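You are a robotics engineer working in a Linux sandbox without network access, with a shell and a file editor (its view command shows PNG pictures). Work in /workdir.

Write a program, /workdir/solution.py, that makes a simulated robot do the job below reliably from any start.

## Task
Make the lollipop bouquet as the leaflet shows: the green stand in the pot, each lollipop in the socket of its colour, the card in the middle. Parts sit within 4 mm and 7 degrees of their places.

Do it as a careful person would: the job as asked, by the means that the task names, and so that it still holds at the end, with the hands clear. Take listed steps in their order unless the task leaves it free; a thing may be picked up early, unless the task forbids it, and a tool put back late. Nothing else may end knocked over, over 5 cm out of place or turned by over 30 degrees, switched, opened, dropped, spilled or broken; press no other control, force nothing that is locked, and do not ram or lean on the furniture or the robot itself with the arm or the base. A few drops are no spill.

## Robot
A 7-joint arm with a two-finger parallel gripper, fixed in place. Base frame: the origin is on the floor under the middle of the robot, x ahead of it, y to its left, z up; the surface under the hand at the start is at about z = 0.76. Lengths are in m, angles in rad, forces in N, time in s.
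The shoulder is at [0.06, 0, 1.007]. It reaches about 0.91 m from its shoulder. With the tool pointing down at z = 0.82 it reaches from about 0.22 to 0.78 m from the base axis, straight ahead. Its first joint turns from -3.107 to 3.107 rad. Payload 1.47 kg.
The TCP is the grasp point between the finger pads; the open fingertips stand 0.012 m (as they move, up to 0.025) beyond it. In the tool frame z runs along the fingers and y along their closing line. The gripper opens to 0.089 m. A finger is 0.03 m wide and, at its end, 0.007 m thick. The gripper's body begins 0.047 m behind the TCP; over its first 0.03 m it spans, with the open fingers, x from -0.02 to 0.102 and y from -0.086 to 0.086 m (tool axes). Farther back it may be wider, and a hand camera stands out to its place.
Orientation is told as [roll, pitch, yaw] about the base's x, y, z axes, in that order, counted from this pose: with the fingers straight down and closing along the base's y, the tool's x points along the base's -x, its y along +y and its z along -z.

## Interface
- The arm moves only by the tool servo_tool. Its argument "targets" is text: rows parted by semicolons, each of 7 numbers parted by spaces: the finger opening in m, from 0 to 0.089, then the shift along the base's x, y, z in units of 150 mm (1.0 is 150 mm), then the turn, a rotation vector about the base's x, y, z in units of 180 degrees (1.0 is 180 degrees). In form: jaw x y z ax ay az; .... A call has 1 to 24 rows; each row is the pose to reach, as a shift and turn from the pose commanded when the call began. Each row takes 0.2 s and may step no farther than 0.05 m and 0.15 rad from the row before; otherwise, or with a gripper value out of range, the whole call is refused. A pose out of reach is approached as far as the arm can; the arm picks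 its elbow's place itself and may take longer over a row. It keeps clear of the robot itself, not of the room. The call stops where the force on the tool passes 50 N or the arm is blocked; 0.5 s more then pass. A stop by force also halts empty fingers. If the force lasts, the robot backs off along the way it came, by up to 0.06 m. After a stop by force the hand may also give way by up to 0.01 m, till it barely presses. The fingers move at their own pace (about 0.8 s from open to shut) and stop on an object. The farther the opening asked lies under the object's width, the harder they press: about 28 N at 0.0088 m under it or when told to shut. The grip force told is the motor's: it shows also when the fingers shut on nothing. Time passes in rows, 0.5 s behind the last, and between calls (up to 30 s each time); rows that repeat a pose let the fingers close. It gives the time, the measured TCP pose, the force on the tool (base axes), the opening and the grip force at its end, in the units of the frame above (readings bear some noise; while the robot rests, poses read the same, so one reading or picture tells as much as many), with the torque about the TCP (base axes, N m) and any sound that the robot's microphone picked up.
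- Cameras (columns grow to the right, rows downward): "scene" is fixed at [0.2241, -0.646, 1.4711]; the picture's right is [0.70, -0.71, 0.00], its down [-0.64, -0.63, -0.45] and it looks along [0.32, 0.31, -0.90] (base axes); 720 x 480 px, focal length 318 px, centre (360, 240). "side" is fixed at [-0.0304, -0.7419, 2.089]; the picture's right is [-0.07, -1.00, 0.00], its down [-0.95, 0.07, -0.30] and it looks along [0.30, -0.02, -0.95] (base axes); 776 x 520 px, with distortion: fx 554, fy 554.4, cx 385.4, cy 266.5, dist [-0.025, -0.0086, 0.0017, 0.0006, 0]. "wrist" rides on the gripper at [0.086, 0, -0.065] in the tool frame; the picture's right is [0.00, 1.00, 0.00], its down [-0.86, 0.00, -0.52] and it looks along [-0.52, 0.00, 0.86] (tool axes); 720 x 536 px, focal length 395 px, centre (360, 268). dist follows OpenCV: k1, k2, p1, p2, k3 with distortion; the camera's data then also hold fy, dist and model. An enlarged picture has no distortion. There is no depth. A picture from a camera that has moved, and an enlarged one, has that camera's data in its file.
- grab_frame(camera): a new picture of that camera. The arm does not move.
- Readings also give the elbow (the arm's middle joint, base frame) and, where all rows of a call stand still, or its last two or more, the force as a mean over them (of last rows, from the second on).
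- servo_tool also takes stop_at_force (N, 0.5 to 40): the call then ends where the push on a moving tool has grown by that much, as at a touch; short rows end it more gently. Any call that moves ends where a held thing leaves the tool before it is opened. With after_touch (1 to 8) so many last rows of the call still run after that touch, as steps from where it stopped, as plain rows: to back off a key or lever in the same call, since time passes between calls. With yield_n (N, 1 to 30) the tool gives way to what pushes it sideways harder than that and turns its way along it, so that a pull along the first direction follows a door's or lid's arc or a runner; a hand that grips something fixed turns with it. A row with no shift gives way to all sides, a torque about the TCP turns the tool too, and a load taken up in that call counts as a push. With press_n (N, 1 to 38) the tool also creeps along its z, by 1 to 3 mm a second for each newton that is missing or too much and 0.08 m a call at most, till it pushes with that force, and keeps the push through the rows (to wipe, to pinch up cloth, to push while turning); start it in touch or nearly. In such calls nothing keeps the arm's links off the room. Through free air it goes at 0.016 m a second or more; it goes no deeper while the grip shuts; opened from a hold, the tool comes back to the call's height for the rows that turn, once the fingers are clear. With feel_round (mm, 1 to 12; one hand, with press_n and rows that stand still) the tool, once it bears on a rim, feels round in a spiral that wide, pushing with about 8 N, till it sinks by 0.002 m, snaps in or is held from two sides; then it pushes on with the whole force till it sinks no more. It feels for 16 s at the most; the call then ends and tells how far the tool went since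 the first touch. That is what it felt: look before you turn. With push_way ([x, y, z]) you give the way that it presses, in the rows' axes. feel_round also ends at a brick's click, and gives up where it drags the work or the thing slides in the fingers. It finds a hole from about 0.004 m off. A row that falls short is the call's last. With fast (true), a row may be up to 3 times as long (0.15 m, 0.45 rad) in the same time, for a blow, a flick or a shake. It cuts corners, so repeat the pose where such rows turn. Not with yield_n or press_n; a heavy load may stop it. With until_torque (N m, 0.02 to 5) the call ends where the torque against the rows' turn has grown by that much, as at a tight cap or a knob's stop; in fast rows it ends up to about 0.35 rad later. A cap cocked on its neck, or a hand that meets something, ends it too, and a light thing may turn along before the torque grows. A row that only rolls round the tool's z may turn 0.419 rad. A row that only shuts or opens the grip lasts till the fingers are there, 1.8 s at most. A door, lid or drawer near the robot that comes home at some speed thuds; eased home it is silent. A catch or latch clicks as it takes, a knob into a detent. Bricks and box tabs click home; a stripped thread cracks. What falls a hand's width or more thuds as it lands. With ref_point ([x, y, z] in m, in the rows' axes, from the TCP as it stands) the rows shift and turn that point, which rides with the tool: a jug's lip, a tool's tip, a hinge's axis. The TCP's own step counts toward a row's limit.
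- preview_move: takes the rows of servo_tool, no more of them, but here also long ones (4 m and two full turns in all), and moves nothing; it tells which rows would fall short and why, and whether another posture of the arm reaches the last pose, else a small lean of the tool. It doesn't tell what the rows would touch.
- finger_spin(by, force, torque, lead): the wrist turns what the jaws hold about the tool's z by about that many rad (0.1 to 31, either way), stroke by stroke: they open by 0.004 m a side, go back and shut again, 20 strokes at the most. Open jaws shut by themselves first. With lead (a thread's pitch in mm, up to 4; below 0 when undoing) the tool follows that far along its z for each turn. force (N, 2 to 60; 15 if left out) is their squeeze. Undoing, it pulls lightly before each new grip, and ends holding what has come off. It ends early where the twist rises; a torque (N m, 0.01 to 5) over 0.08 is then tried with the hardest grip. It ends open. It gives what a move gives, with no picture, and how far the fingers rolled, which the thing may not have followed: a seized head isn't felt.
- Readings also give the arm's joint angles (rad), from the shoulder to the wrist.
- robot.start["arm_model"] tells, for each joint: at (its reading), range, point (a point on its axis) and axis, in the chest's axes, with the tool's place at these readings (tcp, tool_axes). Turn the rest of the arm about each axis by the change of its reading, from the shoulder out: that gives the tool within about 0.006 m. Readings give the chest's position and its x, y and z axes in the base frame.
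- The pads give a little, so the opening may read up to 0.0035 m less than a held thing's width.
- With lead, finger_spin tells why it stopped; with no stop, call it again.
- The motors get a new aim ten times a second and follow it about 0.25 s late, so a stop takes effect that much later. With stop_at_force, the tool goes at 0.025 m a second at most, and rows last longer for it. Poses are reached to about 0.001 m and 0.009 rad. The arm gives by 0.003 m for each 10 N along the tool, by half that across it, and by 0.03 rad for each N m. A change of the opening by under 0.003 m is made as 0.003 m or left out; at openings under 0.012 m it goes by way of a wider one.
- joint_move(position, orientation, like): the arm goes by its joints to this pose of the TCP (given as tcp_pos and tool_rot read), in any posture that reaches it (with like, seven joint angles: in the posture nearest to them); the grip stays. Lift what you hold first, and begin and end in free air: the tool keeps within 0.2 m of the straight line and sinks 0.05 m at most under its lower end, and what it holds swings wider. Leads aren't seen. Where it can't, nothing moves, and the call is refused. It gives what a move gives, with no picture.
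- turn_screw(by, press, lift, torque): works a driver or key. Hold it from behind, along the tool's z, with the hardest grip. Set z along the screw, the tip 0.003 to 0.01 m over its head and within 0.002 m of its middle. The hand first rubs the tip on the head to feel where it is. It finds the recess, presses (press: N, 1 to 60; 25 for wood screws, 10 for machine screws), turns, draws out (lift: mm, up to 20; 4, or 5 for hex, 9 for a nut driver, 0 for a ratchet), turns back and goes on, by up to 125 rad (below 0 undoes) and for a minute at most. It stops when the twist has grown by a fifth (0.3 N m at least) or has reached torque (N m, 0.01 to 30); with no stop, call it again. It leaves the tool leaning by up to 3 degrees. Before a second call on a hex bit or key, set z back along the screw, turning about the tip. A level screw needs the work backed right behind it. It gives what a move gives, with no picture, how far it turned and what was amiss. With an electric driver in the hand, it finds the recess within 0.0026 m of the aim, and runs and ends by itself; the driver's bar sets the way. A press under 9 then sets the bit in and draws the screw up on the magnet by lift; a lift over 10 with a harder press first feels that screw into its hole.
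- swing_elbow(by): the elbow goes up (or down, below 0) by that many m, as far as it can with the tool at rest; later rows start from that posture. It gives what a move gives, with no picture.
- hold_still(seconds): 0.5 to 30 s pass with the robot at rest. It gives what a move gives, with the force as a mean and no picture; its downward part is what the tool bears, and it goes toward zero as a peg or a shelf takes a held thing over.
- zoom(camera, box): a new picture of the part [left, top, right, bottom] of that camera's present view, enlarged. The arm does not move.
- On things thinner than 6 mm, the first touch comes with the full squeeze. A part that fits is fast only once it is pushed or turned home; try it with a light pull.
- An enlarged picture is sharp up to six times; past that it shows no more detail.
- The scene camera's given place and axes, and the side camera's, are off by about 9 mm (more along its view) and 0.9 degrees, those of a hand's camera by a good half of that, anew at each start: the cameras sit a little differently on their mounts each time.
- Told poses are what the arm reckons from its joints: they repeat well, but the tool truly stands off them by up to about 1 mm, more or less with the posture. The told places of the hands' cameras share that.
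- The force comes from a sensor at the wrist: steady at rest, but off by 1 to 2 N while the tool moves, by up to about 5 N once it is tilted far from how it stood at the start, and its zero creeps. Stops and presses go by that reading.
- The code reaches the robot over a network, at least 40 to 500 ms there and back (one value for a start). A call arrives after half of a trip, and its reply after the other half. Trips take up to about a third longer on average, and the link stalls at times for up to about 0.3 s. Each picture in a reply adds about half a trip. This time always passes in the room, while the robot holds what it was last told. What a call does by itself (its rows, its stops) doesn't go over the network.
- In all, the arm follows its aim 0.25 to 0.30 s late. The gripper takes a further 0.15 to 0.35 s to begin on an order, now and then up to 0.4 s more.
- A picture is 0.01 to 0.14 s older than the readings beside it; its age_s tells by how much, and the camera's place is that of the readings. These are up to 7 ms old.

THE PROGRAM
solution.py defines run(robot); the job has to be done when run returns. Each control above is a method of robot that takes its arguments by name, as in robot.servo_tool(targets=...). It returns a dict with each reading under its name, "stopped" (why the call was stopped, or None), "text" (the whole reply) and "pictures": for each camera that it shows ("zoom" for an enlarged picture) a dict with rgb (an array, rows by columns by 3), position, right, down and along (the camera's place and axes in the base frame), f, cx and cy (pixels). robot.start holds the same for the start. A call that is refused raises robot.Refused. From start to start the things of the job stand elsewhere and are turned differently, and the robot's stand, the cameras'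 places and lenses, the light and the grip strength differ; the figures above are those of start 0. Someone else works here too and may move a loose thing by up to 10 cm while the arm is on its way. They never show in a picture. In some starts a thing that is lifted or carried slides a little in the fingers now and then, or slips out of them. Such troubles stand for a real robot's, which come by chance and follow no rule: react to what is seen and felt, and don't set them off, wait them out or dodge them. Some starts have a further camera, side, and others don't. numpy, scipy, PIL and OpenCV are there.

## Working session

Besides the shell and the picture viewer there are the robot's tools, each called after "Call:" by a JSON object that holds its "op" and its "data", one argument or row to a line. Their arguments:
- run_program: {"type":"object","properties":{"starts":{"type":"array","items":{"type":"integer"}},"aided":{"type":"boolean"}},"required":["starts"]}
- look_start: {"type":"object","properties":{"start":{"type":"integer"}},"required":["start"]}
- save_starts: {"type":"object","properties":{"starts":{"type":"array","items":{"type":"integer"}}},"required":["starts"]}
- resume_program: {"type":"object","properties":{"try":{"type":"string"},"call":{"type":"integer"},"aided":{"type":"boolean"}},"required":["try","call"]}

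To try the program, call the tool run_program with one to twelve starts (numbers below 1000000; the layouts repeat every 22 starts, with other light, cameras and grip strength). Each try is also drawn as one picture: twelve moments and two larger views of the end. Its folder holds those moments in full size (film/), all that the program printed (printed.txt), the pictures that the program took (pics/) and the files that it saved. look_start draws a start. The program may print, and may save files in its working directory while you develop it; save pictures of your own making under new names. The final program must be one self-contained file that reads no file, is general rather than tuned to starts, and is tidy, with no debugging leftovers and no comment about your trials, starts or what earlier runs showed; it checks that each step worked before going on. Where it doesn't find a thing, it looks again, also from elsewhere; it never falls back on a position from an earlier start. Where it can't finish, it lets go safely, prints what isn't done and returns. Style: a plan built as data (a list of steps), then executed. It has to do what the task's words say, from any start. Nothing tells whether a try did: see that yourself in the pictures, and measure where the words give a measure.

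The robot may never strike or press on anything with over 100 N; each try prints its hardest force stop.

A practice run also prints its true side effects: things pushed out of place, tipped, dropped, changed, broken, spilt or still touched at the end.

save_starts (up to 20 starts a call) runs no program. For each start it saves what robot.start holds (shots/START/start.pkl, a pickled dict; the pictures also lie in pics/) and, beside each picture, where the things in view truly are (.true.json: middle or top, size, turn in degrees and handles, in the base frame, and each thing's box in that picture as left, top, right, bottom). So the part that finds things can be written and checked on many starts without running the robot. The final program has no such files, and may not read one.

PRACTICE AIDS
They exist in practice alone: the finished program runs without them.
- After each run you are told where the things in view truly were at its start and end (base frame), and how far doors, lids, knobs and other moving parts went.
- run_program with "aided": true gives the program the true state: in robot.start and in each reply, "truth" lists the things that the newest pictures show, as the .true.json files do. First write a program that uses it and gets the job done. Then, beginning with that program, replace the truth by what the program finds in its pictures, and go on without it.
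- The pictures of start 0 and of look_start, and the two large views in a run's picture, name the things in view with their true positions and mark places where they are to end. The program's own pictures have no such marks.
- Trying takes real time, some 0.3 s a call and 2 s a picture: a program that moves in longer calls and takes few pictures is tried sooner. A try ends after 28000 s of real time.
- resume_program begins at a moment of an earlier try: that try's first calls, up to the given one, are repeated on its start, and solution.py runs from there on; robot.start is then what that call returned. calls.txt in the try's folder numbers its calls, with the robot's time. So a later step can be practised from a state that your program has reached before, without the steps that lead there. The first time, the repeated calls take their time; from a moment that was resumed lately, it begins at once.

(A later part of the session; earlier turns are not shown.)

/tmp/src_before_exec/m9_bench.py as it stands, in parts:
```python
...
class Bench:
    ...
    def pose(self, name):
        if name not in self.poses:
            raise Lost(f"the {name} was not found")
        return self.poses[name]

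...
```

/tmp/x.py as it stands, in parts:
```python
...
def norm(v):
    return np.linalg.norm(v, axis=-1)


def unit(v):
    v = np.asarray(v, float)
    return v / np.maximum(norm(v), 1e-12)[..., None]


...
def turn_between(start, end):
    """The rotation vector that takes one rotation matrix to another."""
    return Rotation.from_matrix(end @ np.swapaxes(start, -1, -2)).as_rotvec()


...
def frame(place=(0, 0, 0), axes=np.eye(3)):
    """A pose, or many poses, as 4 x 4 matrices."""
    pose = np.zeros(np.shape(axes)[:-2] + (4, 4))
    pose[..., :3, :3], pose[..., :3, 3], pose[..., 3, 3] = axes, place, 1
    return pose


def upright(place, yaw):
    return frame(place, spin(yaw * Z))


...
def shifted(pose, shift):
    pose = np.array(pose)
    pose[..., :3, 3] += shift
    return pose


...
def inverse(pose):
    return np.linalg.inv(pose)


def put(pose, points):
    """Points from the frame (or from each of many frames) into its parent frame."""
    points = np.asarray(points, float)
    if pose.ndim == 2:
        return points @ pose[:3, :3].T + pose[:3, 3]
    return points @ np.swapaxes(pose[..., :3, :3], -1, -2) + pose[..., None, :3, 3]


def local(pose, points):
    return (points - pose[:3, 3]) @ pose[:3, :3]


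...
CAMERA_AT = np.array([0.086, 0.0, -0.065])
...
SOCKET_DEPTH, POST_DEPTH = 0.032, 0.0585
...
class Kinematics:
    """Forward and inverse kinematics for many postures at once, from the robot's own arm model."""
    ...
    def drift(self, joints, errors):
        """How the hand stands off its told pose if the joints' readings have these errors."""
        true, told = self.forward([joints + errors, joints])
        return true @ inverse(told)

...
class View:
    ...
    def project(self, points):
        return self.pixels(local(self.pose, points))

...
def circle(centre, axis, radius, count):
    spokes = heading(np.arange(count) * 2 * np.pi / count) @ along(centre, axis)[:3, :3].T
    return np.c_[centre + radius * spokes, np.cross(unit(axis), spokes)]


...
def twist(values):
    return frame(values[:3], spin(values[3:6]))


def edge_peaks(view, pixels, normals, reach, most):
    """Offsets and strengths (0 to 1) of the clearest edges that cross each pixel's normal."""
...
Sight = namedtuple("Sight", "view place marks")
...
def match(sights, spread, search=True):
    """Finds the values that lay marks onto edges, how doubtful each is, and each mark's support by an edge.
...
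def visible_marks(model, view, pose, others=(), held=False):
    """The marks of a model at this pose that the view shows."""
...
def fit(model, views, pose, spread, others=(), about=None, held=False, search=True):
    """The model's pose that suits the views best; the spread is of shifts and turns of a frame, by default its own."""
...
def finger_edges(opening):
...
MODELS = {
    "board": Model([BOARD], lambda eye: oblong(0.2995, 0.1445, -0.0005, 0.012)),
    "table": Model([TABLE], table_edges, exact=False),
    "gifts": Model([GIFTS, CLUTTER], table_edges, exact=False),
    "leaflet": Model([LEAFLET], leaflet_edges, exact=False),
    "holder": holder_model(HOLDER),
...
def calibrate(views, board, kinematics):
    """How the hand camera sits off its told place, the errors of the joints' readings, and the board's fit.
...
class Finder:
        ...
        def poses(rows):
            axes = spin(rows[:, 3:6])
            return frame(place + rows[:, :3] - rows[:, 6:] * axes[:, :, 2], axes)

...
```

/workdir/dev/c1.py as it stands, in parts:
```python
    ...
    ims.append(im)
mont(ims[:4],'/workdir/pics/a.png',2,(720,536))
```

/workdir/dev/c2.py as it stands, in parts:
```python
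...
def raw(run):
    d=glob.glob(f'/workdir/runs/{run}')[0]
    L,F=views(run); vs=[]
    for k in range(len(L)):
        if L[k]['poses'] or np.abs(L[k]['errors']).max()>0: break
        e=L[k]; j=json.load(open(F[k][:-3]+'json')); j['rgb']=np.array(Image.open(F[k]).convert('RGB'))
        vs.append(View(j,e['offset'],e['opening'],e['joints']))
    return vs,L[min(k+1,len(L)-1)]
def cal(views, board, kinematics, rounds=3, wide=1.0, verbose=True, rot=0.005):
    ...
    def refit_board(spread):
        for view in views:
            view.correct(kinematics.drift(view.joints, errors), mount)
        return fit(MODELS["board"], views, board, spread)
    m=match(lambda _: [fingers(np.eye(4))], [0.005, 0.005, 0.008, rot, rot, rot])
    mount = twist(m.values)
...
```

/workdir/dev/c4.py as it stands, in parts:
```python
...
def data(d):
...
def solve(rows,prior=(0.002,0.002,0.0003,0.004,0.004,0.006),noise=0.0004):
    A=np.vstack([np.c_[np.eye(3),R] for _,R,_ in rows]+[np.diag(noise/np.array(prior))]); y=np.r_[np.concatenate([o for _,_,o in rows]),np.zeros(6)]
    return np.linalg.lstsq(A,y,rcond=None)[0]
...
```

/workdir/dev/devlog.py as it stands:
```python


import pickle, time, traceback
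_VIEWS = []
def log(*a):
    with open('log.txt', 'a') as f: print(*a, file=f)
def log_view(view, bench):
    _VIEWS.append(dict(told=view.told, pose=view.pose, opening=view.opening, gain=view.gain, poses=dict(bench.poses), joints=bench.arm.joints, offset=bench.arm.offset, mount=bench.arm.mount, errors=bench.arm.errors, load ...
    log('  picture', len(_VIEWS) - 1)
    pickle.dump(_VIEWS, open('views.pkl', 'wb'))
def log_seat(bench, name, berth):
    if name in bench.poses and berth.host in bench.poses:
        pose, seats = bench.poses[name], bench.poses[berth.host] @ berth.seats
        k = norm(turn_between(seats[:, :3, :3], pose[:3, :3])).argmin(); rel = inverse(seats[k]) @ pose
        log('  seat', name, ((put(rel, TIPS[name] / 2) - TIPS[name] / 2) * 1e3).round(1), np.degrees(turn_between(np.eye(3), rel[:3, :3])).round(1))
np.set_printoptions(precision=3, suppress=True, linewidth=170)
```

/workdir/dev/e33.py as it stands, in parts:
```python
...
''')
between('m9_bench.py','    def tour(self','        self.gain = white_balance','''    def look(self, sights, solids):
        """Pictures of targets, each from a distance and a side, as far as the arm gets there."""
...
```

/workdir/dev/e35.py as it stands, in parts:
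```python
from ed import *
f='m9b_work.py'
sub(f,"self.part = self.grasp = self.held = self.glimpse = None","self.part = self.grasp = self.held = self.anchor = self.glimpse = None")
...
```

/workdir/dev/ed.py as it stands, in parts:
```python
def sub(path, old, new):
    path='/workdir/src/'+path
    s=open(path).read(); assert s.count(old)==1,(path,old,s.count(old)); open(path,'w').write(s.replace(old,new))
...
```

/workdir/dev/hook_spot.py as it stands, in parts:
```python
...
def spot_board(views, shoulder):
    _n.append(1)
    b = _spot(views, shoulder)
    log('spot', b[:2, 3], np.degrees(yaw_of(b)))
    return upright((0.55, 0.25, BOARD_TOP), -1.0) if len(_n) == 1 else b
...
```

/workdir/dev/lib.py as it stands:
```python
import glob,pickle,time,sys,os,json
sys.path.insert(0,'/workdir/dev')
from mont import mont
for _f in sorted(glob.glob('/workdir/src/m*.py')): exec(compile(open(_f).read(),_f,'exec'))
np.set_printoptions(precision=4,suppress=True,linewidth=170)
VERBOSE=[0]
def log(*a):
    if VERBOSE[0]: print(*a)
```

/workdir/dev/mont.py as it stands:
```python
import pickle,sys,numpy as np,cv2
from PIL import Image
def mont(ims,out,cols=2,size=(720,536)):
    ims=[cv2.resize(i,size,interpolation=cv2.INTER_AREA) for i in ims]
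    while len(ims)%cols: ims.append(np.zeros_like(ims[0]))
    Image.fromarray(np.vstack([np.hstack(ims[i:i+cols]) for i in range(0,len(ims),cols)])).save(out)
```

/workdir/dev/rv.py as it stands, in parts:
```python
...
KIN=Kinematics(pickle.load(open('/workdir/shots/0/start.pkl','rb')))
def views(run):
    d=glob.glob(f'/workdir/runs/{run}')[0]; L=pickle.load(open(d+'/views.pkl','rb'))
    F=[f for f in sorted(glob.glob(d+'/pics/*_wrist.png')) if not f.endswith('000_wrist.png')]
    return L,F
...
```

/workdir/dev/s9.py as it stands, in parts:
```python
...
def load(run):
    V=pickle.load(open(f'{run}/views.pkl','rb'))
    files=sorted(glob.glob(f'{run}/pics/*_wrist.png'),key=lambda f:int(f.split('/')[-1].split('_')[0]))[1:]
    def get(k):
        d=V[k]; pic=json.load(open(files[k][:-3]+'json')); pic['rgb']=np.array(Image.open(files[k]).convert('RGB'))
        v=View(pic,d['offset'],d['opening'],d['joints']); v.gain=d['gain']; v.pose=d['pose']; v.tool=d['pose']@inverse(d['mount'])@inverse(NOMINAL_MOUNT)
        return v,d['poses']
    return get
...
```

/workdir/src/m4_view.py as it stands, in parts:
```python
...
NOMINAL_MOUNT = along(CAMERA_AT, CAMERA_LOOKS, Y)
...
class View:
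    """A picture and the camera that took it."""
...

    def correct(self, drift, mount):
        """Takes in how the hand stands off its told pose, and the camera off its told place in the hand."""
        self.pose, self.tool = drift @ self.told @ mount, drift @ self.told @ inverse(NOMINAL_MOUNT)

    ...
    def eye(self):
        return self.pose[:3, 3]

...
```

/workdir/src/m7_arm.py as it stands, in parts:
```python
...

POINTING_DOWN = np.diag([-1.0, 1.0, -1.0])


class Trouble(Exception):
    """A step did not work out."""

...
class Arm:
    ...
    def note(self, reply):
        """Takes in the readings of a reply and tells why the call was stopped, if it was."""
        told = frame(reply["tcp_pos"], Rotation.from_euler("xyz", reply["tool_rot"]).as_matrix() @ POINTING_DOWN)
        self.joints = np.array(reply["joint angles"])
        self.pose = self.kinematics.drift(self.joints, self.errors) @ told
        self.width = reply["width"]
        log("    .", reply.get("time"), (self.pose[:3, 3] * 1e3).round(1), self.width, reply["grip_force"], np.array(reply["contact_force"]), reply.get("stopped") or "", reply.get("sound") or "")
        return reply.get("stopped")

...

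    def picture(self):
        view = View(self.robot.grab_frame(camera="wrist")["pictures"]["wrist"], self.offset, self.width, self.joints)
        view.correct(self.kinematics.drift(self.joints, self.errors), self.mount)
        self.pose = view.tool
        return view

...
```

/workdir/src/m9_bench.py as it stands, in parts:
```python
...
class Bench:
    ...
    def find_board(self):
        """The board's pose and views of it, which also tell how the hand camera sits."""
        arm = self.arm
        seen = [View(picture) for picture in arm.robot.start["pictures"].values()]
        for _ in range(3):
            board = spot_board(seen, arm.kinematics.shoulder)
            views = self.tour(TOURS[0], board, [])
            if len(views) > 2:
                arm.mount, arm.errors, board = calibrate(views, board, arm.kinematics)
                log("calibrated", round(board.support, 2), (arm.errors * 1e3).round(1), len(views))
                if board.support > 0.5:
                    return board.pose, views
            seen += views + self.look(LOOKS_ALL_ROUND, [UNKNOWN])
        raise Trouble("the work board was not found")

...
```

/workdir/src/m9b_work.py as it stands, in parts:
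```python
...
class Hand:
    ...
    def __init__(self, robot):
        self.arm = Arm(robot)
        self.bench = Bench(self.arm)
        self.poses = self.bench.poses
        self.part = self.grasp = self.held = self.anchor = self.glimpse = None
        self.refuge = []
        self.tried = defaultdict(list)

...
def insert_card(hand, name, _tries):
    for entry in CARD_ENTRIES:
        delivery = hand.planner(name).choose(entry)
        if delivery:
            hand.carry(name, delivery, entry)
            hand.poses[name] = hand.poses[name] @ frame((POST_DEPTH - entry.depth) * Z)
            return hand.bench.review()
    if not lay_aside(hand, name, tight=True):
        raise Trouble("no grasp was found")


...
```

```bash
cd /workdir; cp -r src src_bak_041; grep -n "offset\b" src/*.py dev/devlog.py | grep -v "m5_fit"; sed -n 1,60p src/m1_geom.py; cat dev/final.py
```

```text
src/m4_view.py:17:    def __init__(self, picture, offset=0.0, opening=None, joints=None):
src/m4_view.py:19:        self.told = frame(np.array(picture["position"]) - offset, Rotation.from_matrix(axes).as_matrix())
src/m7_arm.py:26:        self.offset = robot.start["pictures"]["wrist"]["position"] - put(self.pose, CAMERA_AT)
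src/m7_arm.py:65:        view = View(self.robot.grab_frame(camera="wrist")["pictures"]["wrist"], self.offset, self.width, self.joints)
dev/devlog.py:8:    _VIEWS.append(dict(told=view.told, pose=view.pose, opening=view.opening, gain=view.gain, poses=dict(bench.poses), joints=bench.arm.joints, offset=bench.arm.offset, mount=bench.arm.mount, errors=bench.arm.errors, load=bench.arm.load))


# ---------------------------------------------------------------- geometry

X, Y, Z = np.eye(3)


def norm(v):
    return np.linalg.norm(v, axis=-1)


def unit(v):
    v = np.asarray(v, float)
    return v / np.maximum(norm(v), 1e-12)[..., None]


def spin(vector):
    return Rotation.from_rotvec(vector).as_matrix()


def turn_between(start, end):
    """The rotation vector that takes one rotation matrix to another."""
    return Rotation.from_matrix(end @ np.swapaxes(start, -1, -2)).as_rotvec()


def angle(a, b):
    return np.arccos(np.clip(unit(a) @ unit(b), -1, 1))


def heading(azimuth, elevation=0.0):
    azimuth, elevation = np.broadcast_arrays(azimuth, elevation)
    flat = np.cos(elevation)
    return np.stack([flat * np.cos(azimuth), flat * np.sin(azimuth), np.sin(elevation)], -1)


def frame(place=(0, 0, 0), axes=np.eye(3)):
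    """A pose, or many poses, as 4 x 4 matrices."""
    pose = np.zeros(np.shape(axes)[:-2] + (4, 4))
    pose[..., :3, :3], pose[..., :3, 3], pose[..., 3, 3] = axes, place, 1
    return pose


def upright(place, yaw):
    return frame(place, spin(yaw * Z))


def yaw_of(pose):
    return np.arctan2(pose[1, 0], pose[0, 0])


def along(place, z, x=(0.31, 0.83, 0.46)):
    """A frame with the given z axis and its x axis as near to x as can be."""
    z = unit(z)
    y = unit(np.cross(z, x))
    return frame(place, np.array([np.cross(y, z), y, z]).T)


def shifted(pose, shift):
    pose = np.array(pose)
    pose[..., :3, 3] += shift
"""Builds the tidy solution: the sources without their logging lines."""
import ast,glob,re,sys,collections
text=''.join(open(f).read() for f in sorted(glob.glob('/workdir/src/m*.py')))
lines=[l for l in text.split('\n') if not re.match(r'\s*log(_view|_seat)?\(',l)]
text='\n'.join(lines); tree=ast.parse(text)
assert not re.search(r'\blog\b|traceback|log_',text)
open(sys.argv[1],'w').write(text)
for i,l in enumerate(lines,1):
    if len(l)>120: print('long',i,len(l),l.strip()[:70])
    if l!=l.rstrip(): print('trail',i)
words=collections.Counter(re.findall(r'\w+',text))
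for n in ast.walk(tree):
    names=[n.name] if isinstance(n,(ast.FunctionDef,ast.ClassDef)) else [n.id] if isinstance(n,ast.Name) and isinstance(n.ctx,ast.Store) else [n.attr] if isinstance(n,ast.Attribute) and isinstance(n.ctx,ast.Store) else [n.asname or n.name] if isinstance(n,ast.alias) else []
    for m in names:
        if words[m]<2 and not m.startswith('_'): print('unused',m)
for f in ast.walk(tree):
    if isinstance(f,ast.FunctionDef):
        load={n.id for n in ast.walk(f) if isinstance(n,ast.Name) and isinstance(n.ctx,ast.Load)}
        for m in {n.id for n in ast.walk(f) if isinstance(n,ast.Name) and isinstance(n.ctx,ast.Store)}|{a.arg for a in f.args.args}:
            if m not in load and m not in('_','self'): print('unused local',f.name,m)
import builtins
defined={n.id for n in ast.walk(tree) if isinstance(n,ast.Name) and isinstance(n.ctx,ast.Store)}|{n.name for n in ast.walk(tree) if isinstance(n,(ast.FunctionDef,ast.ClassDef,ast.ExceptHandler))}|{n.arg for n in ast.walk(tree) if isinstance(n,ast.arg)}|{n.asname or n.name for n in ast.walk(tree) if isinstance(n,ast.alias)}|set(dir(builtins))
print('undefined',{n.id for n in ast.walk(tree) if isinstance(n,ast.Name)}-defined, len(lines),'lines')
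```

```bash
cd /workdir; python3 - <<'EOF'
import sys; sys.path.insert(0,'/workdir/dev')
from c4 import *
for d in sorted(glob.glob('/workdir/runs/039*')+glob.glob('/workdir/runs/04[01]*')):
    if d.endswith('231'): continue
    off,rows=data(d); x=solve(rows,(1,)*6)
    res=np.array([norm(o-x[:3]-R@x[3:]) for _,R,o in rows])*1e3
    run=[solve([(0,POINTING_DOWN,off)]+rows[:n]) for n in (3,6,10,15,25)]
    err=[np.sqrt(np.mean([norm((y-x)[:3]+R@(y-x)[3:])**2 for _,R,o in rows]))*1e3 for y in run]
    print(d[-12:],np.sort(res)[-3:].round(1),np.round(err,2))
EOF
```

```text
039_start166 [0.8 0.9 1.1] [0.12 0.1  0.11 0.12 0.12]
039_start167 [0.9 1.1 1.3] [0.23 0.15 0.09 0.12 0.08]
039_start168 [0.9 0.9 1. ] [0.41 0.4  0.25 0.2  0.07]
039_start170 [0.9 0.9 1. ] [0.19 0.28 0.22 0.16 0.1 ]
039_start171 [0.8 1.  1.1] [0.26 0.24 0.17 0.13 0.09]
039_start174 [1.  1.3 1.4] [0.22 0.1  0.12 0.15 0.13]
039_start175 [0.7 0.8 0.8] [0.28 0.15 0.17 0.11 0.12]
039_start188 [0.9 1.  1.4] [0.17 0.28 0.24 0.17 0.11]
040_start220 [0.9 0.9 1. ] [0.3  0.23 0.23 0.19 0.11]
040_start221 [0.9 1.7 1.9] [0.39 0.38 0.36 0.27 0.18]
040_start222 [0.9 0.9 1.8] [0.18 0.17 0.17 0.11 0.07]
040_start223 [1.1 1.7 1.9] [0.19 0.22 0.17 0.16 0.12]
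040_start235 [0.6 0.6 0.8] [0.15 0.19 0.12 0.08 0.05]
040_start238 [1.1 1.4 1.8] [0.44 0.25 0.12 0.11 0.08]
040_start239 [0.7 0.7 1.4] [0.34 0.15 0.1  0.09 0.09]
041_start224 [0.6 0.7 1.1] [0.21 0.21 0.16 0.11 0.06]
041_start225 [1.  1.1 1.6] [0.39 0.24 0.2  0.17 0.08]
041_start226 [1.  1.1 1.2] [0.2  0.26 0.19 0.13 0.14]
041_start227 [0.9 1.1 1.2] [0.15 0.1  0.09 0.1  0.05]
041_start228 [1.  1.1 1.2] [0.26 0.32 0.3  0.22 0.11]
041_start229 [0.9 1.  1.2] [0.31 0.23 0.23 0.16 0.16]
041_start230 [1.  1.2 2.3] [0.44 0.52 0.48 0.19 0.23]
```

```bash
cd /workdir/dev; cat > e36.py <<'EOF'
from ed import *
f='m4_view.py'
sub(f,'''    def __init__(self, picture, offset=0.0, opening=None, joints=None):
        axes = np.array([picture[name] for name in ("right", "down", "along")]).T
        self.told = frame(np.array(picture["position"]) - offset, Rotation.from_matrix(axes).as_matrix())
        self.correct(np.eye(4), np.eye(4))
''','''    def __init__(self, picture, opening=None, joints=None):
        axes = np.array([picture[name] for name in ("right", "down", "along")]).T
        self.given = frame(picture["position"], Rotation.from_matrix(axes).as_matrix())
        self.align(np.zeros(6))
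''')
sub(f,'''    def correct(self, drift, mount):
''','''    def align(self, offsets):
        """Takes out how the camera's given place stands off the tool's readings, in the base's axes and in its own."""
        self.told = shifted(self.given, -offsets[:3]) @ frame(-offsets[3:])
        self.correct(np.eye(4), np.eye(4))

    def correct(self, drift, mount):
''')
f='m7_arm.py'
sub(f,'''POINTING_DOWN = np.diag([-1.0, 1.0, -1.0])
''','''POINTING_DOWN = np.diag([-1.0, 1.0, -1.0])

# How far the hand camera's given place may stand off the tool's readings, and how noisy these are.
OFFSET_SPREAD, READING_NOISE = np.array([0.002, 0.002, 0.0003, 0.004, 0.004, 0.006]), 0.0004
''')
sub(f,'''        self.offset = robot.start["pictures"]["wrist"]["position"] - put(self.pose, CAMERA_AT)
''','''        self.equations = np.c_[np.diag(READING_NOISE / OFFSET_SPREAD), np.zeros(6)]
        self.compare(View(robot.start["pictures"]["wrist"]))
''')
sub(f,'''        told = frame(reply["tcp_pos"], Rotation.from_euler("xyz", reply["tool_rot"]).as_matrix() @ POINTING_DOWN)
        self.joints = np.array(reply["joint angles"])
        self.pose = self.kinematics.drift(self.joints, self.errors) @ told
''','''        self.told = frame(reply["tcp_pos"], Rotation.from_euler("xyz", reply["tool_rot"]).as_matrix() @ POINTING_DOWN)
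        self.joints = np.array(reply["joint angles"])
        self.pose = self.kinematics.drift(self.joints, self.errors) @ self.told
''')
sub(f,'''    def picture(self):
        view = View(self.robot.grab_frame(camera="wrist")["pictures"]["wrist"], self.offset, self.width, self.joints)
''','''    def compare(self, view):
        """Learns from one more picture how the camera's given place stands off the tool's readings."""
        miss = view.given @ inverse(NOMINAL_MOUNT) - self.told
        self.equations = np.vstack([self.equations, np.c_[np.eye(3), view.given[:3, :3], miss[:3, 3]]])
        self.offsets = np.linalg.lstsq(self.equations[:, :6], self.equations[:, 6], rcond=None)[0]

    def picture(self):
        view = View(self.robot.grab_frame(camera="wrist")["pictures"]["wrist"], self.width, self.joints)
        self.compare(view)
        view.align(self.offsets)
''')
f='m9_bench.py'
sub(f,'''            if len(views) > 2:
''','''            for view in views:
                view.align(arm.offsets)
            if len(views) > 2:
''')
sub(f,'''(arm.errors * 1e3).round(1), len(views))''','''(arm.errors * 1e3).round(1), len(views), (arm.offsets * 1e3).round(1))''')
f='m9b_work.py'
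sub(f,'''            hand.poses[name] = hand.poses[name] @ frame((POST_DEPTH - entry.depth) * Z)
''','''            # The card sinks onto the fingers, which turn it into their line as they draw back.
            x, y, _ = hand.arm.pose[:3, 1] @ hand.poses[name][:3, :3]
            turn = np.clip(np.arctan2(y * np.sign(x), abs(x)), -0.55, 0.55)
            hand.poses[name] = hand.poses[name] @ upright((POST_DEPTH - entry.depth) * Z, turn)
''')
EOF
python3 e36.py
sed -i 's/offset=bench.arm.offset,/offset=bench.arm.offsets,/' devlog.py
cat >> lib.py <<'EOF'
def mkview(pic,offset,opening,joints):
    v=View(pic,opening,joints); v.align(np.r_[offset,np.zeros(6-len(offset))]); return v
EOF
sed -i "s/View(j,e\['offset'\]/mkview(j,e['offset']/" rv.py c2.py; sed -i "s/View(pic,d\['offset'\]/mkview(pic,d['offset']/" s9.py
cd ..; sh dev/mk.sh; python3 - <<'EOF'
import sys; sys.path.insert(0,'/workdir/dev')
from c4 import *
# sign of the predicted turn
for run in ('041_start230','030_start120','027_start98','041_start227','026_start73','041_start224','040_start239'):
    d='/workdir/runs/'+run; L=pickle.load(open(d+'/views.pkl','rb')); on=False;last=None
    for l in open(d+'/log.txt'):
        if l.startswith('== '): on=l.startswith('== carry card stand'); last=None
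        if l.startswith('  picture'): k=int(l.split()[1])
        if on and l.startswith('  seat card') and last is None: last=k
        if on and last is not None and l.startswith('found card') :
            a,b=L[k]['poses']['card'],L[k+1]['poses']['card']; e=L[last]; tool=e['pose']@inverse(e['mount'])@inverse(NOMINAL_MOUNT)
            x,y,_=tool[:3,1]@a[:3,:3]; turn=np.clip(np.arctan2(y*np.sign(x),abs(x)),-.55,.55)
            print(run,np.degrees(turn).round(1),np.degrees(turn_between(np.eye(3),(inverse(a)@b)[:3,:3]))[2].round(1)); on=False
# calibration with the new offsets
for run in ('041_start231','039_start166','039_start171','039_start188','041_start227','041_start230','040_start221'):
    off,rows=data('/workdir/runs/'+run); y=solve([(0,POINTING_DOWN,off)]+rows[:6])
    vs,e=raw(run)
    for v in vs: v.align(np.r_[y[:3],y[3:]@NOMINAL_MOUNT[:3,:3]])
    m,err,b=calibrate(vs,e['poses']['board'],KIN); print(run,round(b.support,2),(err*1e3).round(1),(m[:3,3]*1e3).round(1),np.degrees(turn_between(np.eye(3),m[:3,:3])).round(2))
EOF
```

```text
041_start230 -30.0 75.0
030_start120 -30.0 -75.9
027_start98 -30.0 -32.8
041_start227 -18.0 -18.3
026_start73 -18.0 -24.8
041_start224 6.0 5.6
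040_start239 -6.0 -7.3
041_start231 0.9 [ 0.  -1.7  0.1  1.2  0.1 -0.5  0. ] [ -0.8   0.1 -11.8] [ 0.   -0.16  0.74]
039_start166 0.77 [ 0.  -2.8  3.2  3.  -0.2  0.   0. ] [ 2.3  0.9 -0.4] [0.36 0.21 0.42]
039_start171 0.78 [ 0.  -1.1 -3.1  1.7 -0.8 -0.2  0. ] [-5.   1.9 -6.8] [ 0.48  0.58 -0.04]
039_start188 0.81 [ 0.  -2.1  1.1 -1.  -0.4  1.   0. ] [ 1.5  2.2 -8.3] [-0.33 -0.25  0.  ]
041_start227 0.87 [ 0.  -3.5 -0.5  4.8  0.2 -0.4  0. ] [ 3.  -2.6 11.9] [-0.08 -0.24 -0.18]
041_start230 0.9 [ 0.   0.1 -0.5 -0.5  0.5  0.8  0. ] [-0.1  2.1 -6.9] [ 0.26 -0.02 -0.09]
040_start221 0.93 [ 0.  -2.3  0.2  1.6 -0.4  0.   0. ] [ 1.2 -0.7  3.2] [ 0.33 -0.44  0.42]
```

```bash
cd /workdir; python3 - <<'EOF'
import sys; sys.path.insert(0,'/workdir/dev')
from c4 import *
ims=[]
for run in ('039_start166','039_start171'):
    off,rows=data('/workdir/runs/'+run); y=solve([(0,POINTING_DOWN,off)]+rows[:6])
    vs,e=raw(run)
    for v in vs: v.align(np.r_[y[:3],y[3:]@NOMINAL_MOUNT[:3,:3]])
    m,err,b=calibrate(vs,e['poses']['board'],KIN)
    for k,v in enumerate(vs):
        f0=fit(MODELS['board'],[v],b.pose,[1e-6]*6,search=False); f1=fit(MODELS['board'],[v],b.pose,[.003,.003,.003,.005,.005,.005])
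        print(run,k,f0.support.round(2),f1.support.round(2),f0.marks,(local(b.pose,f1.pose[:3,3])*1e3).round(1))
    for v in (vs[2],vs[4]):
        im=v.rgb.copy(); marks=visible_marks(MODELS['board'],v,b.pose)
        px=v.project(put(b.pose,marks[:,:3])); t=unit(v.project(put(b.pose,marks[:,:3]+1e-4*marks[:,3:]))-px); n=t[:,::-1]*[1,-1]
        pk,st=edge_peaks(v,px,n,5,3); ag=(st*np.exp(-.5*pk**2)).max(1)
        for u,a in zip(px,ag): cv2.circle(im,(int(u[0]*8),int(u[1]*8)),10,(0,255,0) if a>.6 else (255,0,0),-1,cv2.LINE_AA,3)
        ims.append(im)
mont(ims,'/workdir/pics/a.png',2,(720,536))
EOF
```

```text
039_start166 0 0.84 0.84 99 [-0.1 -0.   0.1]
039_start166 1 0.71 0.72 76 [ 0.   0.2 -0.1]
039_start166 2 0.74 0.75 116 [ 0.1  0.2 -0.2]
039_start166 3 0.7 0.72 87 [-0.4 -0.1  0.3]
039_start166 4 0.81 0.83 111 [-0.2 -0.1  0.3]
039_start166 5 0.81 0.82 93 [0.3 0.1 0.3]
039_start171 0 0.82 0.82 101 [-0.1 -0.1  0.3]
039_start171 1 0.75 0.76 78 [-0.2 -0.1  0.1]
039_start171 2 0.76 0.77 116 [-0.1  0.1 -0.3]
039_start171 3 0.76 0.76 88 [-0.2  0.1 -0. ]
039_start171 4 0.84 0.87 107 [-0.4 -0.5  0.6]
039_start171 5 0.75 0.77 90 [0.4 0.  0.2]
```

Call:
{"op": "save_starts", "data": {
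  "starts": [2000,2001,2002,2003,2004,2005,2006,2007,2008,2009,2010,2011,2012,2013,2014,2015,2016,2017,2018,2019]
}}

```text
shots/2000: start.pkl, pics/000_scene.true.json, pics/000_wrist.true.json, pics/000_side.true.json
shots/2001: start.pkl, pics/000_scene.true.json, pics/000_wrist.true.json, pics/000_side.true.json
shots/2002: start.pkl, pics/000_scene.true.json, pics/000_wrist.true.json, pics/000_side.true.json
shots/2003: start.pkl, pics/000_scene.true.json, pics/000_wrist.true.json, pics/000_side.true.json
shots/2004: start.pkl, pics/000_scene.true.json, pics/000_wrist.true.json, pics/000_side.true.json
shots/2005: start.pkl, pics/000_scene.true.json, pics/000_wrist.true.json, pics/000_side.true.json
shots/2006: start.pkl, pics/000_scene.true.json, pics/000_wrist.true.json, pics/000_side.true.json
shots/2007: start.pkl, pics/000_scene.true.json, pics/000_wrist.true.json, pics/000_side.true.json
shots/2008: start.pkl, pics/000_scene.true.json, pics/000_wrist.true.json, pics/000_side.true.json
shots/2009: start.pkl, pics/000_scene.true.json, pics/000_wrist.true.json, pics/000_side.true.json
shots/2010: start.pkl, pics/000_scene.true.json, pics/000_wrist.true.json, pics/000_side.true.json
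shots/2011: start.pkl, pics/000_scene.true.json, pics/000_wrist.true.json, pics/000_side.true.json
shots/2012: start.pkl, pics/000_scene.true.json, pics/000_wrist.true.json, pics/000_side.true.json
shots/2013: start.pkl, pics/000_scene.true.json, pics/000_wrist.true.json, pics/000_side.true.json
shots/2014: start.pkl, pics/000_scene.true.json, pics/000_wrist.true.json, pics/000_side.true.json
shots/2015: start.pkl, pics/000_scene.true.json, pics/000_wrist.true.json, pics/000_side.true.json
shots/2016: start.pkl, pics/000_scene.true.json, pics/000_wrist.true.json, pics/000_side.true.json
shots/2017: start.pkl, pics/000_scene.true.json, pics/000_wrist.true.json, pics/000_side.true.json
shots/2018: start.pkl, pics/000_scene.true.json, pics/000_wrist.true.json, pics/000_side.true.json
shots/2019: start.pkl, pics/000_scene.true.json, pics/000_wrist.true.json, pics/000_side.true.json
```

Call:
{"op": "save_starts", "data": {
  "starts": [2020,2021,2022,2023,2024,2025,2026,2027,2028,2029,2030,2031,2032,2033,2034,2035,2036,2037,2038,2039]
}}

```text
shots/2020: start.pkl, pics/000_scene.true.json, pics/000_wrist.true.json, pics/000_side.true.json
shots/2021: start.pkl, pics/000_scene.true.json, pics/000_wrist.true.json, pics/000_side.true.json
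shots/2022: start.pkl, pics/000_scene.true.json, pics/000_wrist.true.json, pics/000_side.true.json
shots/2023: start.pkl, pics/000_scene.true.json, pics/000_wrist.true.json, pics/000_side.true.json
shots/2024: start.pkl, pics/000_scene.true.json, pics/000_wrist.true.json, pics/000_side.true.json
shots/2025: start.pkl, pics/000_scene.true.json, pics/000_wrist.true.json, pics/000_side.true.json
shots/2026: start.pkl, pics/000_scene.true.json, pics/000_wrist.true.json, pics/000_side.true.json
shots/2027: start.pkl, pics/000_scene.true.json, pics/000_wrist.true.json, pics/000_side.true.json
shots/2028: start.pkl, pics/000_scene.true.json, pics/000_wrist.true.json, pics/000_side.true.json
shots/2029: start.pkl, pics/000_scene.true.json, pics/000_wrist.true.json, pics/000_side.true.json
shots/2030: start.pkl, pics/000_scene.true.json, pics/000_wrist.true.json, pics/000_side.true.json
shots/2031: start.pkl, pics/000_scene.true.json, pics/000_wrist.true.json, pics/000_side.true.json
shots/2032: start.pkl, pics/000_scene.true.json, pics/000_wrist.true.json, pics/000_side.true.json
shots/2033: start.pkl, pics/000_scene.true.json, pics/000_wrist.true.json, pics/000_side.true.json
shots/2034: start.pkl, pics/000_scene.true.json, pics/000_wrist.true.json, pics/000_side.true.json
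shots/2035: start.pkl, pics/000_scene.true.json, pics/000_wrist.true.json, pics/000_side.true.json
shots/2036: start.pkl, pics/000_scene.true.json, pics/000_wrist.true.json, pics/000_side.true.json
shots/2037: start.pkl, pics/000_scene.true.json, pics/000_wrist.true.json, pics/000_side.true.json
shots/2038: start.pkl, pics/000_scene.true.json, pics/000_wrist.true.json, pics/000_side.true.json
shots/2039: start.pkl, pics/000_scene.true.json, pics/000_wrist.true.json, pics/000_side.true.json
```

Call:
{"op": "save_starts", "data": {
  "starts": [2040,2041,2042,2043,2044,2045,2046,2047,2048,2049,2050,2051,2052,2053,2054,2055,2056,2057,2058,2059]
}}

```text
shots/2040: start.pkl, pics/000_scene.true.json, pics/000_wrist.true.json, pics/000_side.true.json
shots/2041: start.pkl, pics/000_scene.true.json, pics/000_wrist.true.json, pics/000_side.true.json
shots/2042: start.pkl, pics/000_scene.true.json, pics/000_wrist.true.json, pics/000_side.true.json
shots/2043: start.pkl, pics/000_scene.true.json, pics/000_wrist.true.json, pics/000_side.true.json
shots/2044: start.pkl, pics/000_scene.true.json, pics/000_wrist.true.json, pics/000_side.true.json
shots/2045: start.pkl, pics/000_scene.true.json, pics/000_wrist.true.json, pics/000_side.true.json
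shots/2046: start.pkl, pics/000_scene.true.json, pics/000_wrist.true.json, pics/000_side.true.json
shots/2047: start.pkl, pics/000_scene.true.json, pics/000_wrist.true.json, pics/000_side.true.json
shots/2048: start.pkl, pics/000_scene.true.json, pics/000_wrist.true.json, pics/000_side.true.json
shots/2049: start.pkl, pics/000_scene.true.json, pics/000_wrist.true.json, pics/000_side.true.json
shots/2050: start.pkl, pics/000_scene.true.json, pics/000_wrist.true.json, pics/000_side.true.json
shots/2051: start.pkl, pics/000_scene.true.json, pics/000_wrist.true.json, pics/000_side.true.json
shots/2052: start.pkl, pics/000_scene.true.json, pics/000_wrist.true.json, pics/000_side.true.json
shots/2053: start.pkl, pics/000_scene.true.json, pics/000_wrist.true.json, pics/000_side.true.json
shots/2054: start.pkl, pics/000_scene.true.json, pics/000_wrist.true.json, pics/000_side.true.json
shots/2055: start.pkl, pics/000_scene.true.json, pics/000_wrist.true.json, pics/000_side.true.json
shots/2056: start.pkl, pics/000_scene.true.json, pics/000_wrist.true.json, pics/000_side.true.json
shots/2057: start.pkl, pics/000_scene.true.json, pics/000_wrist.true.json, pics/000_side.true.json
shots/2058: start.pkl, pics/000_scene.true.json, pics/000_wrist.true.json, pics/000_side.true.json
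shots/2059: start.pkl, pics/000_scene.true.json, pics/000_wrist.true.json, pics/000_side.true.json
```

Call:
{"op": "save_starts", "data": {
  "starts": [2060,2061,2062,2063,2064,2065,2066,2067,2068,2069,2070,2071,2072,2073,2074,2075,2076,2077,2078,2079]
}}

```text
shots/2060: start.pkl, pics/000_scene.true.json, pics/000_wrist.true.json, pics/000_side.true.json
shots/2061: start.pkl, pics/000_scene.true.json, pics/000_wrist.true.json, pics/000_side.true.json
shots/2062: start.pkl, pics/000_scene.true.json, pics/000_wrist.true.json, pics/000_side.true.json
shots/2063: start.pkl, pics/000_scene.true.json, pics/000_wrist.true.json, pics/000_side.true.json
shots/2064: start.pkl, pics/000_scene.true.json, pics/000_wrist.true.json, pics/000_side.true.json
shots/2065: start.pkl, pics/000_scene.true.json, pics/000_wrist.true.json, pics/000_side.true.json
shots/2066: start.pkl, pics/000_scene.true.json, pics/000_wrist.true.json, pics/000_side.true.json
shots/2067: start.pkl, pics/000_scene.true.json, pics/000_wrist.true.json, pics/000_side.true.json
shots/2068: start.pkl, pics/000_scene.true.json, pics/000_wrist.true.json, pics/000_side.true.json
shots/2069: start.pkl, pics/000_scene.true.json, pics/000_wrist.true.json, pics/000_side.true.json
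shots/2070: start.pkl, pics/000_scene.true.json, pics/000_wrist.true.json, pics/000_side.true.json
shots/2071: start.pkl, pics/000_scene.true.json, pics/000_wrist.true.json, pics/000_side.true.json
shots/2072: start.pkl, pics/000_scene.true.json, pics/000_wrist.true.json, pics/000_side.true.json
shots/2073: start.pkl, pics/000_scene.true.json, pics/000_wrist.true.json, pics/000_side.true.json
shots/2074: start.pkl, pics/000_scene.true.json, pics/000_wrist.true.json, pics/000_side.true.json
shots/2075: start.pkl, pics/000_scene.true.json, pics/000_wrist.true.json, pics/000_side.true.json
shots/2076: start.pkl, pics/000_scene.true.json, pics/000_wrist.true.json, pics/000_side.true.json
shots/2077: start.pkl, pics/000_scene.true.json, pics/000_wrist.true.json, pics/000_side.true.json
shots/2078: start.pkl, pics/000_scene.true.json, pics/000_wrist.true.json, pics/000_side.true.json
shots/2079: start.pkl, pics/000_scene.true.json, pics/000_wrist.true.json, pics/000_side.true.json
```

```bash
cd /workdir; cat > dev/c5.py <<'EOF'
import sys; sys.path.insert(0,'/workdir/dev')
from lib import *
rows=[]
for n in range(2000,2080):
    S=pickle.load(open(f'/workdir/shots/{n}/start.pkl','rb')); w=S['pictures']['wrist']
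    told=frame(S["tcp_pos"], Rotation.from_euler("xyz", S["tool_rot"]).as_matrix() @ POINTING_DOWN)
    v=View(w,S['width']); off=(w['position']-put(told,CAMERA_AT))*1e3
    rot=np.degrees(norm(turn_between(told[:3,:3],v.tool[:3,:3])))
    m=match(lambda _:[Sight(v,lambda x:inverse(NOMINAL_MOUNT@twist(x)),finger_edges(v.opening))],[.005,.005,.008,.005,.005,.005])
    K=Kinematics(S); seen=[View(p) for p in S['pictures'].values()]
    b=spot_board(seen,K.shoulder)
    T=[t for c in ('scene','side','wrist') for t in json.load(open(f'/workdir/shots/{n}/pics/000_{c}.true.json'))['things']]
    card=[t for t in T if 'card' in t['name'] and 'holder' not in t['name']]
    err=norm(local(b,np.array(card[0]['centre']))[:2]-[0.2417,0.062])*1e3 if card else -1
    print(n,n%22,'off',off.round(1),'rot %.2f'%rot,'f',w['f'],w['cx'],w['cy'],'dist' in w,'mount',(m.values[:3]*1e3).round(1),np.degrees(m.values[3:]).round(1),'sup %.2f'%m.support.mean(),'board %.0f'%err,'bright %.0f'%np.median(v.rgb),flush=True)
EOF
python3 dev/c5.py > dev/c5.txt; python3 - <<'EOF'
import re,numpy as np
for l in open('/workdir/dev/c5.txt'):
    a=[np.array(x.split(),float) for x in re.findall(r'\[([^\]]*)\]',l)]
    sup=float(l.split('sup ')[1].split()[0]); bd=float(l.split('board ')[1].split()[0]); rot=float(l.split('rot ')[1].split()[0])
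    if abs(a[0][2])>0.9 or np.linalg.norm(a[0])>3 or np.linalg.norm(a[1])>12 or sup<0.75 or bd>35 or rot>.3 or '395.0 360.0 268.0 False' not in l or np.abs(a[2]).max()>.7: print(l.strip())
EOF
```

```text
2007 5 off [-0.9  1.5  0. ] rot 0.07 f 395.0 360.0 268.0 False mount [-2.2 -1.   5. ] [-0.1  0.1  0. ] sup 0.58 board 7 bright 136
2011 9 off [ 1.   0.1 -0.1] rot 0.15 f 395.0 360.0 268.0 False mount [1.6 1.3 2.9] [-0.   0.   0.2] sup 0.57 board 1 bright 103
2013 11 off [ 0.7  1.5 -0.5] rot 0.19 f 395.0 360.0 268.0 False mount [ 7.5 -5.3 12.8] [0.  0.  0.1] sup 0.33 board 3 bright 103
2014 12 off [ 1.   1.2 -0.1] rot 0.11 f 395.0 360.0 268.0 False mount [-1.8  4.8 -4.2] [ 0.  -0.3 -1.2] sup 0.95 board 13 bright 96
2022 20 off [ 1.4 -0.7 -1. ] rot 0.14 f 395.0 360.0 268.0 False mount [ -2.4   3.4 -11.7] [-0.  -0.1  0.2] sup 0.94 board 10 bright 125
2025 1 off [-1.5  0.7 -0.2] rot 0.15 f 395.0 360.0 268.0 False mount [-5.6  1.3  0.1] [ 0.  -0.2 -0.6] sup 0.72 board 15 bright 103
2043 19 off [ 0.9  1.5 -0.3] rot 0.07 f 395.0 360.0 268.0 False mount [ 4.5 -7.5  4.1] [ 0.  -0.1 -0.4] sup 0.52 board 11 bright 92
2055 9 off [ 0.9 -0.6 -0.1] rot 0.12 f 395.0 360.0 268.0 False mount [-1.7  3.6  7.8] [ 0.2 -0.1  0.8] sup 0.89 board 12 bright 122
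2057 11 off [-0.8  1.  -0.3] rot 0.04 f 395.0 360.0 268.0 False mount [ 1.1  0.  13.5] [-0.   0.   0.1] sup 0.85 board 9 bright 111
2077 9 off [-1.5 -0.7 -0.3] rot 0.05 f 395.0 360.0 268.0 False mount [-3.4  1.9 15.9] [ 0.1 -0.1  0. ] sup 0.58 board 4 bright 116
```

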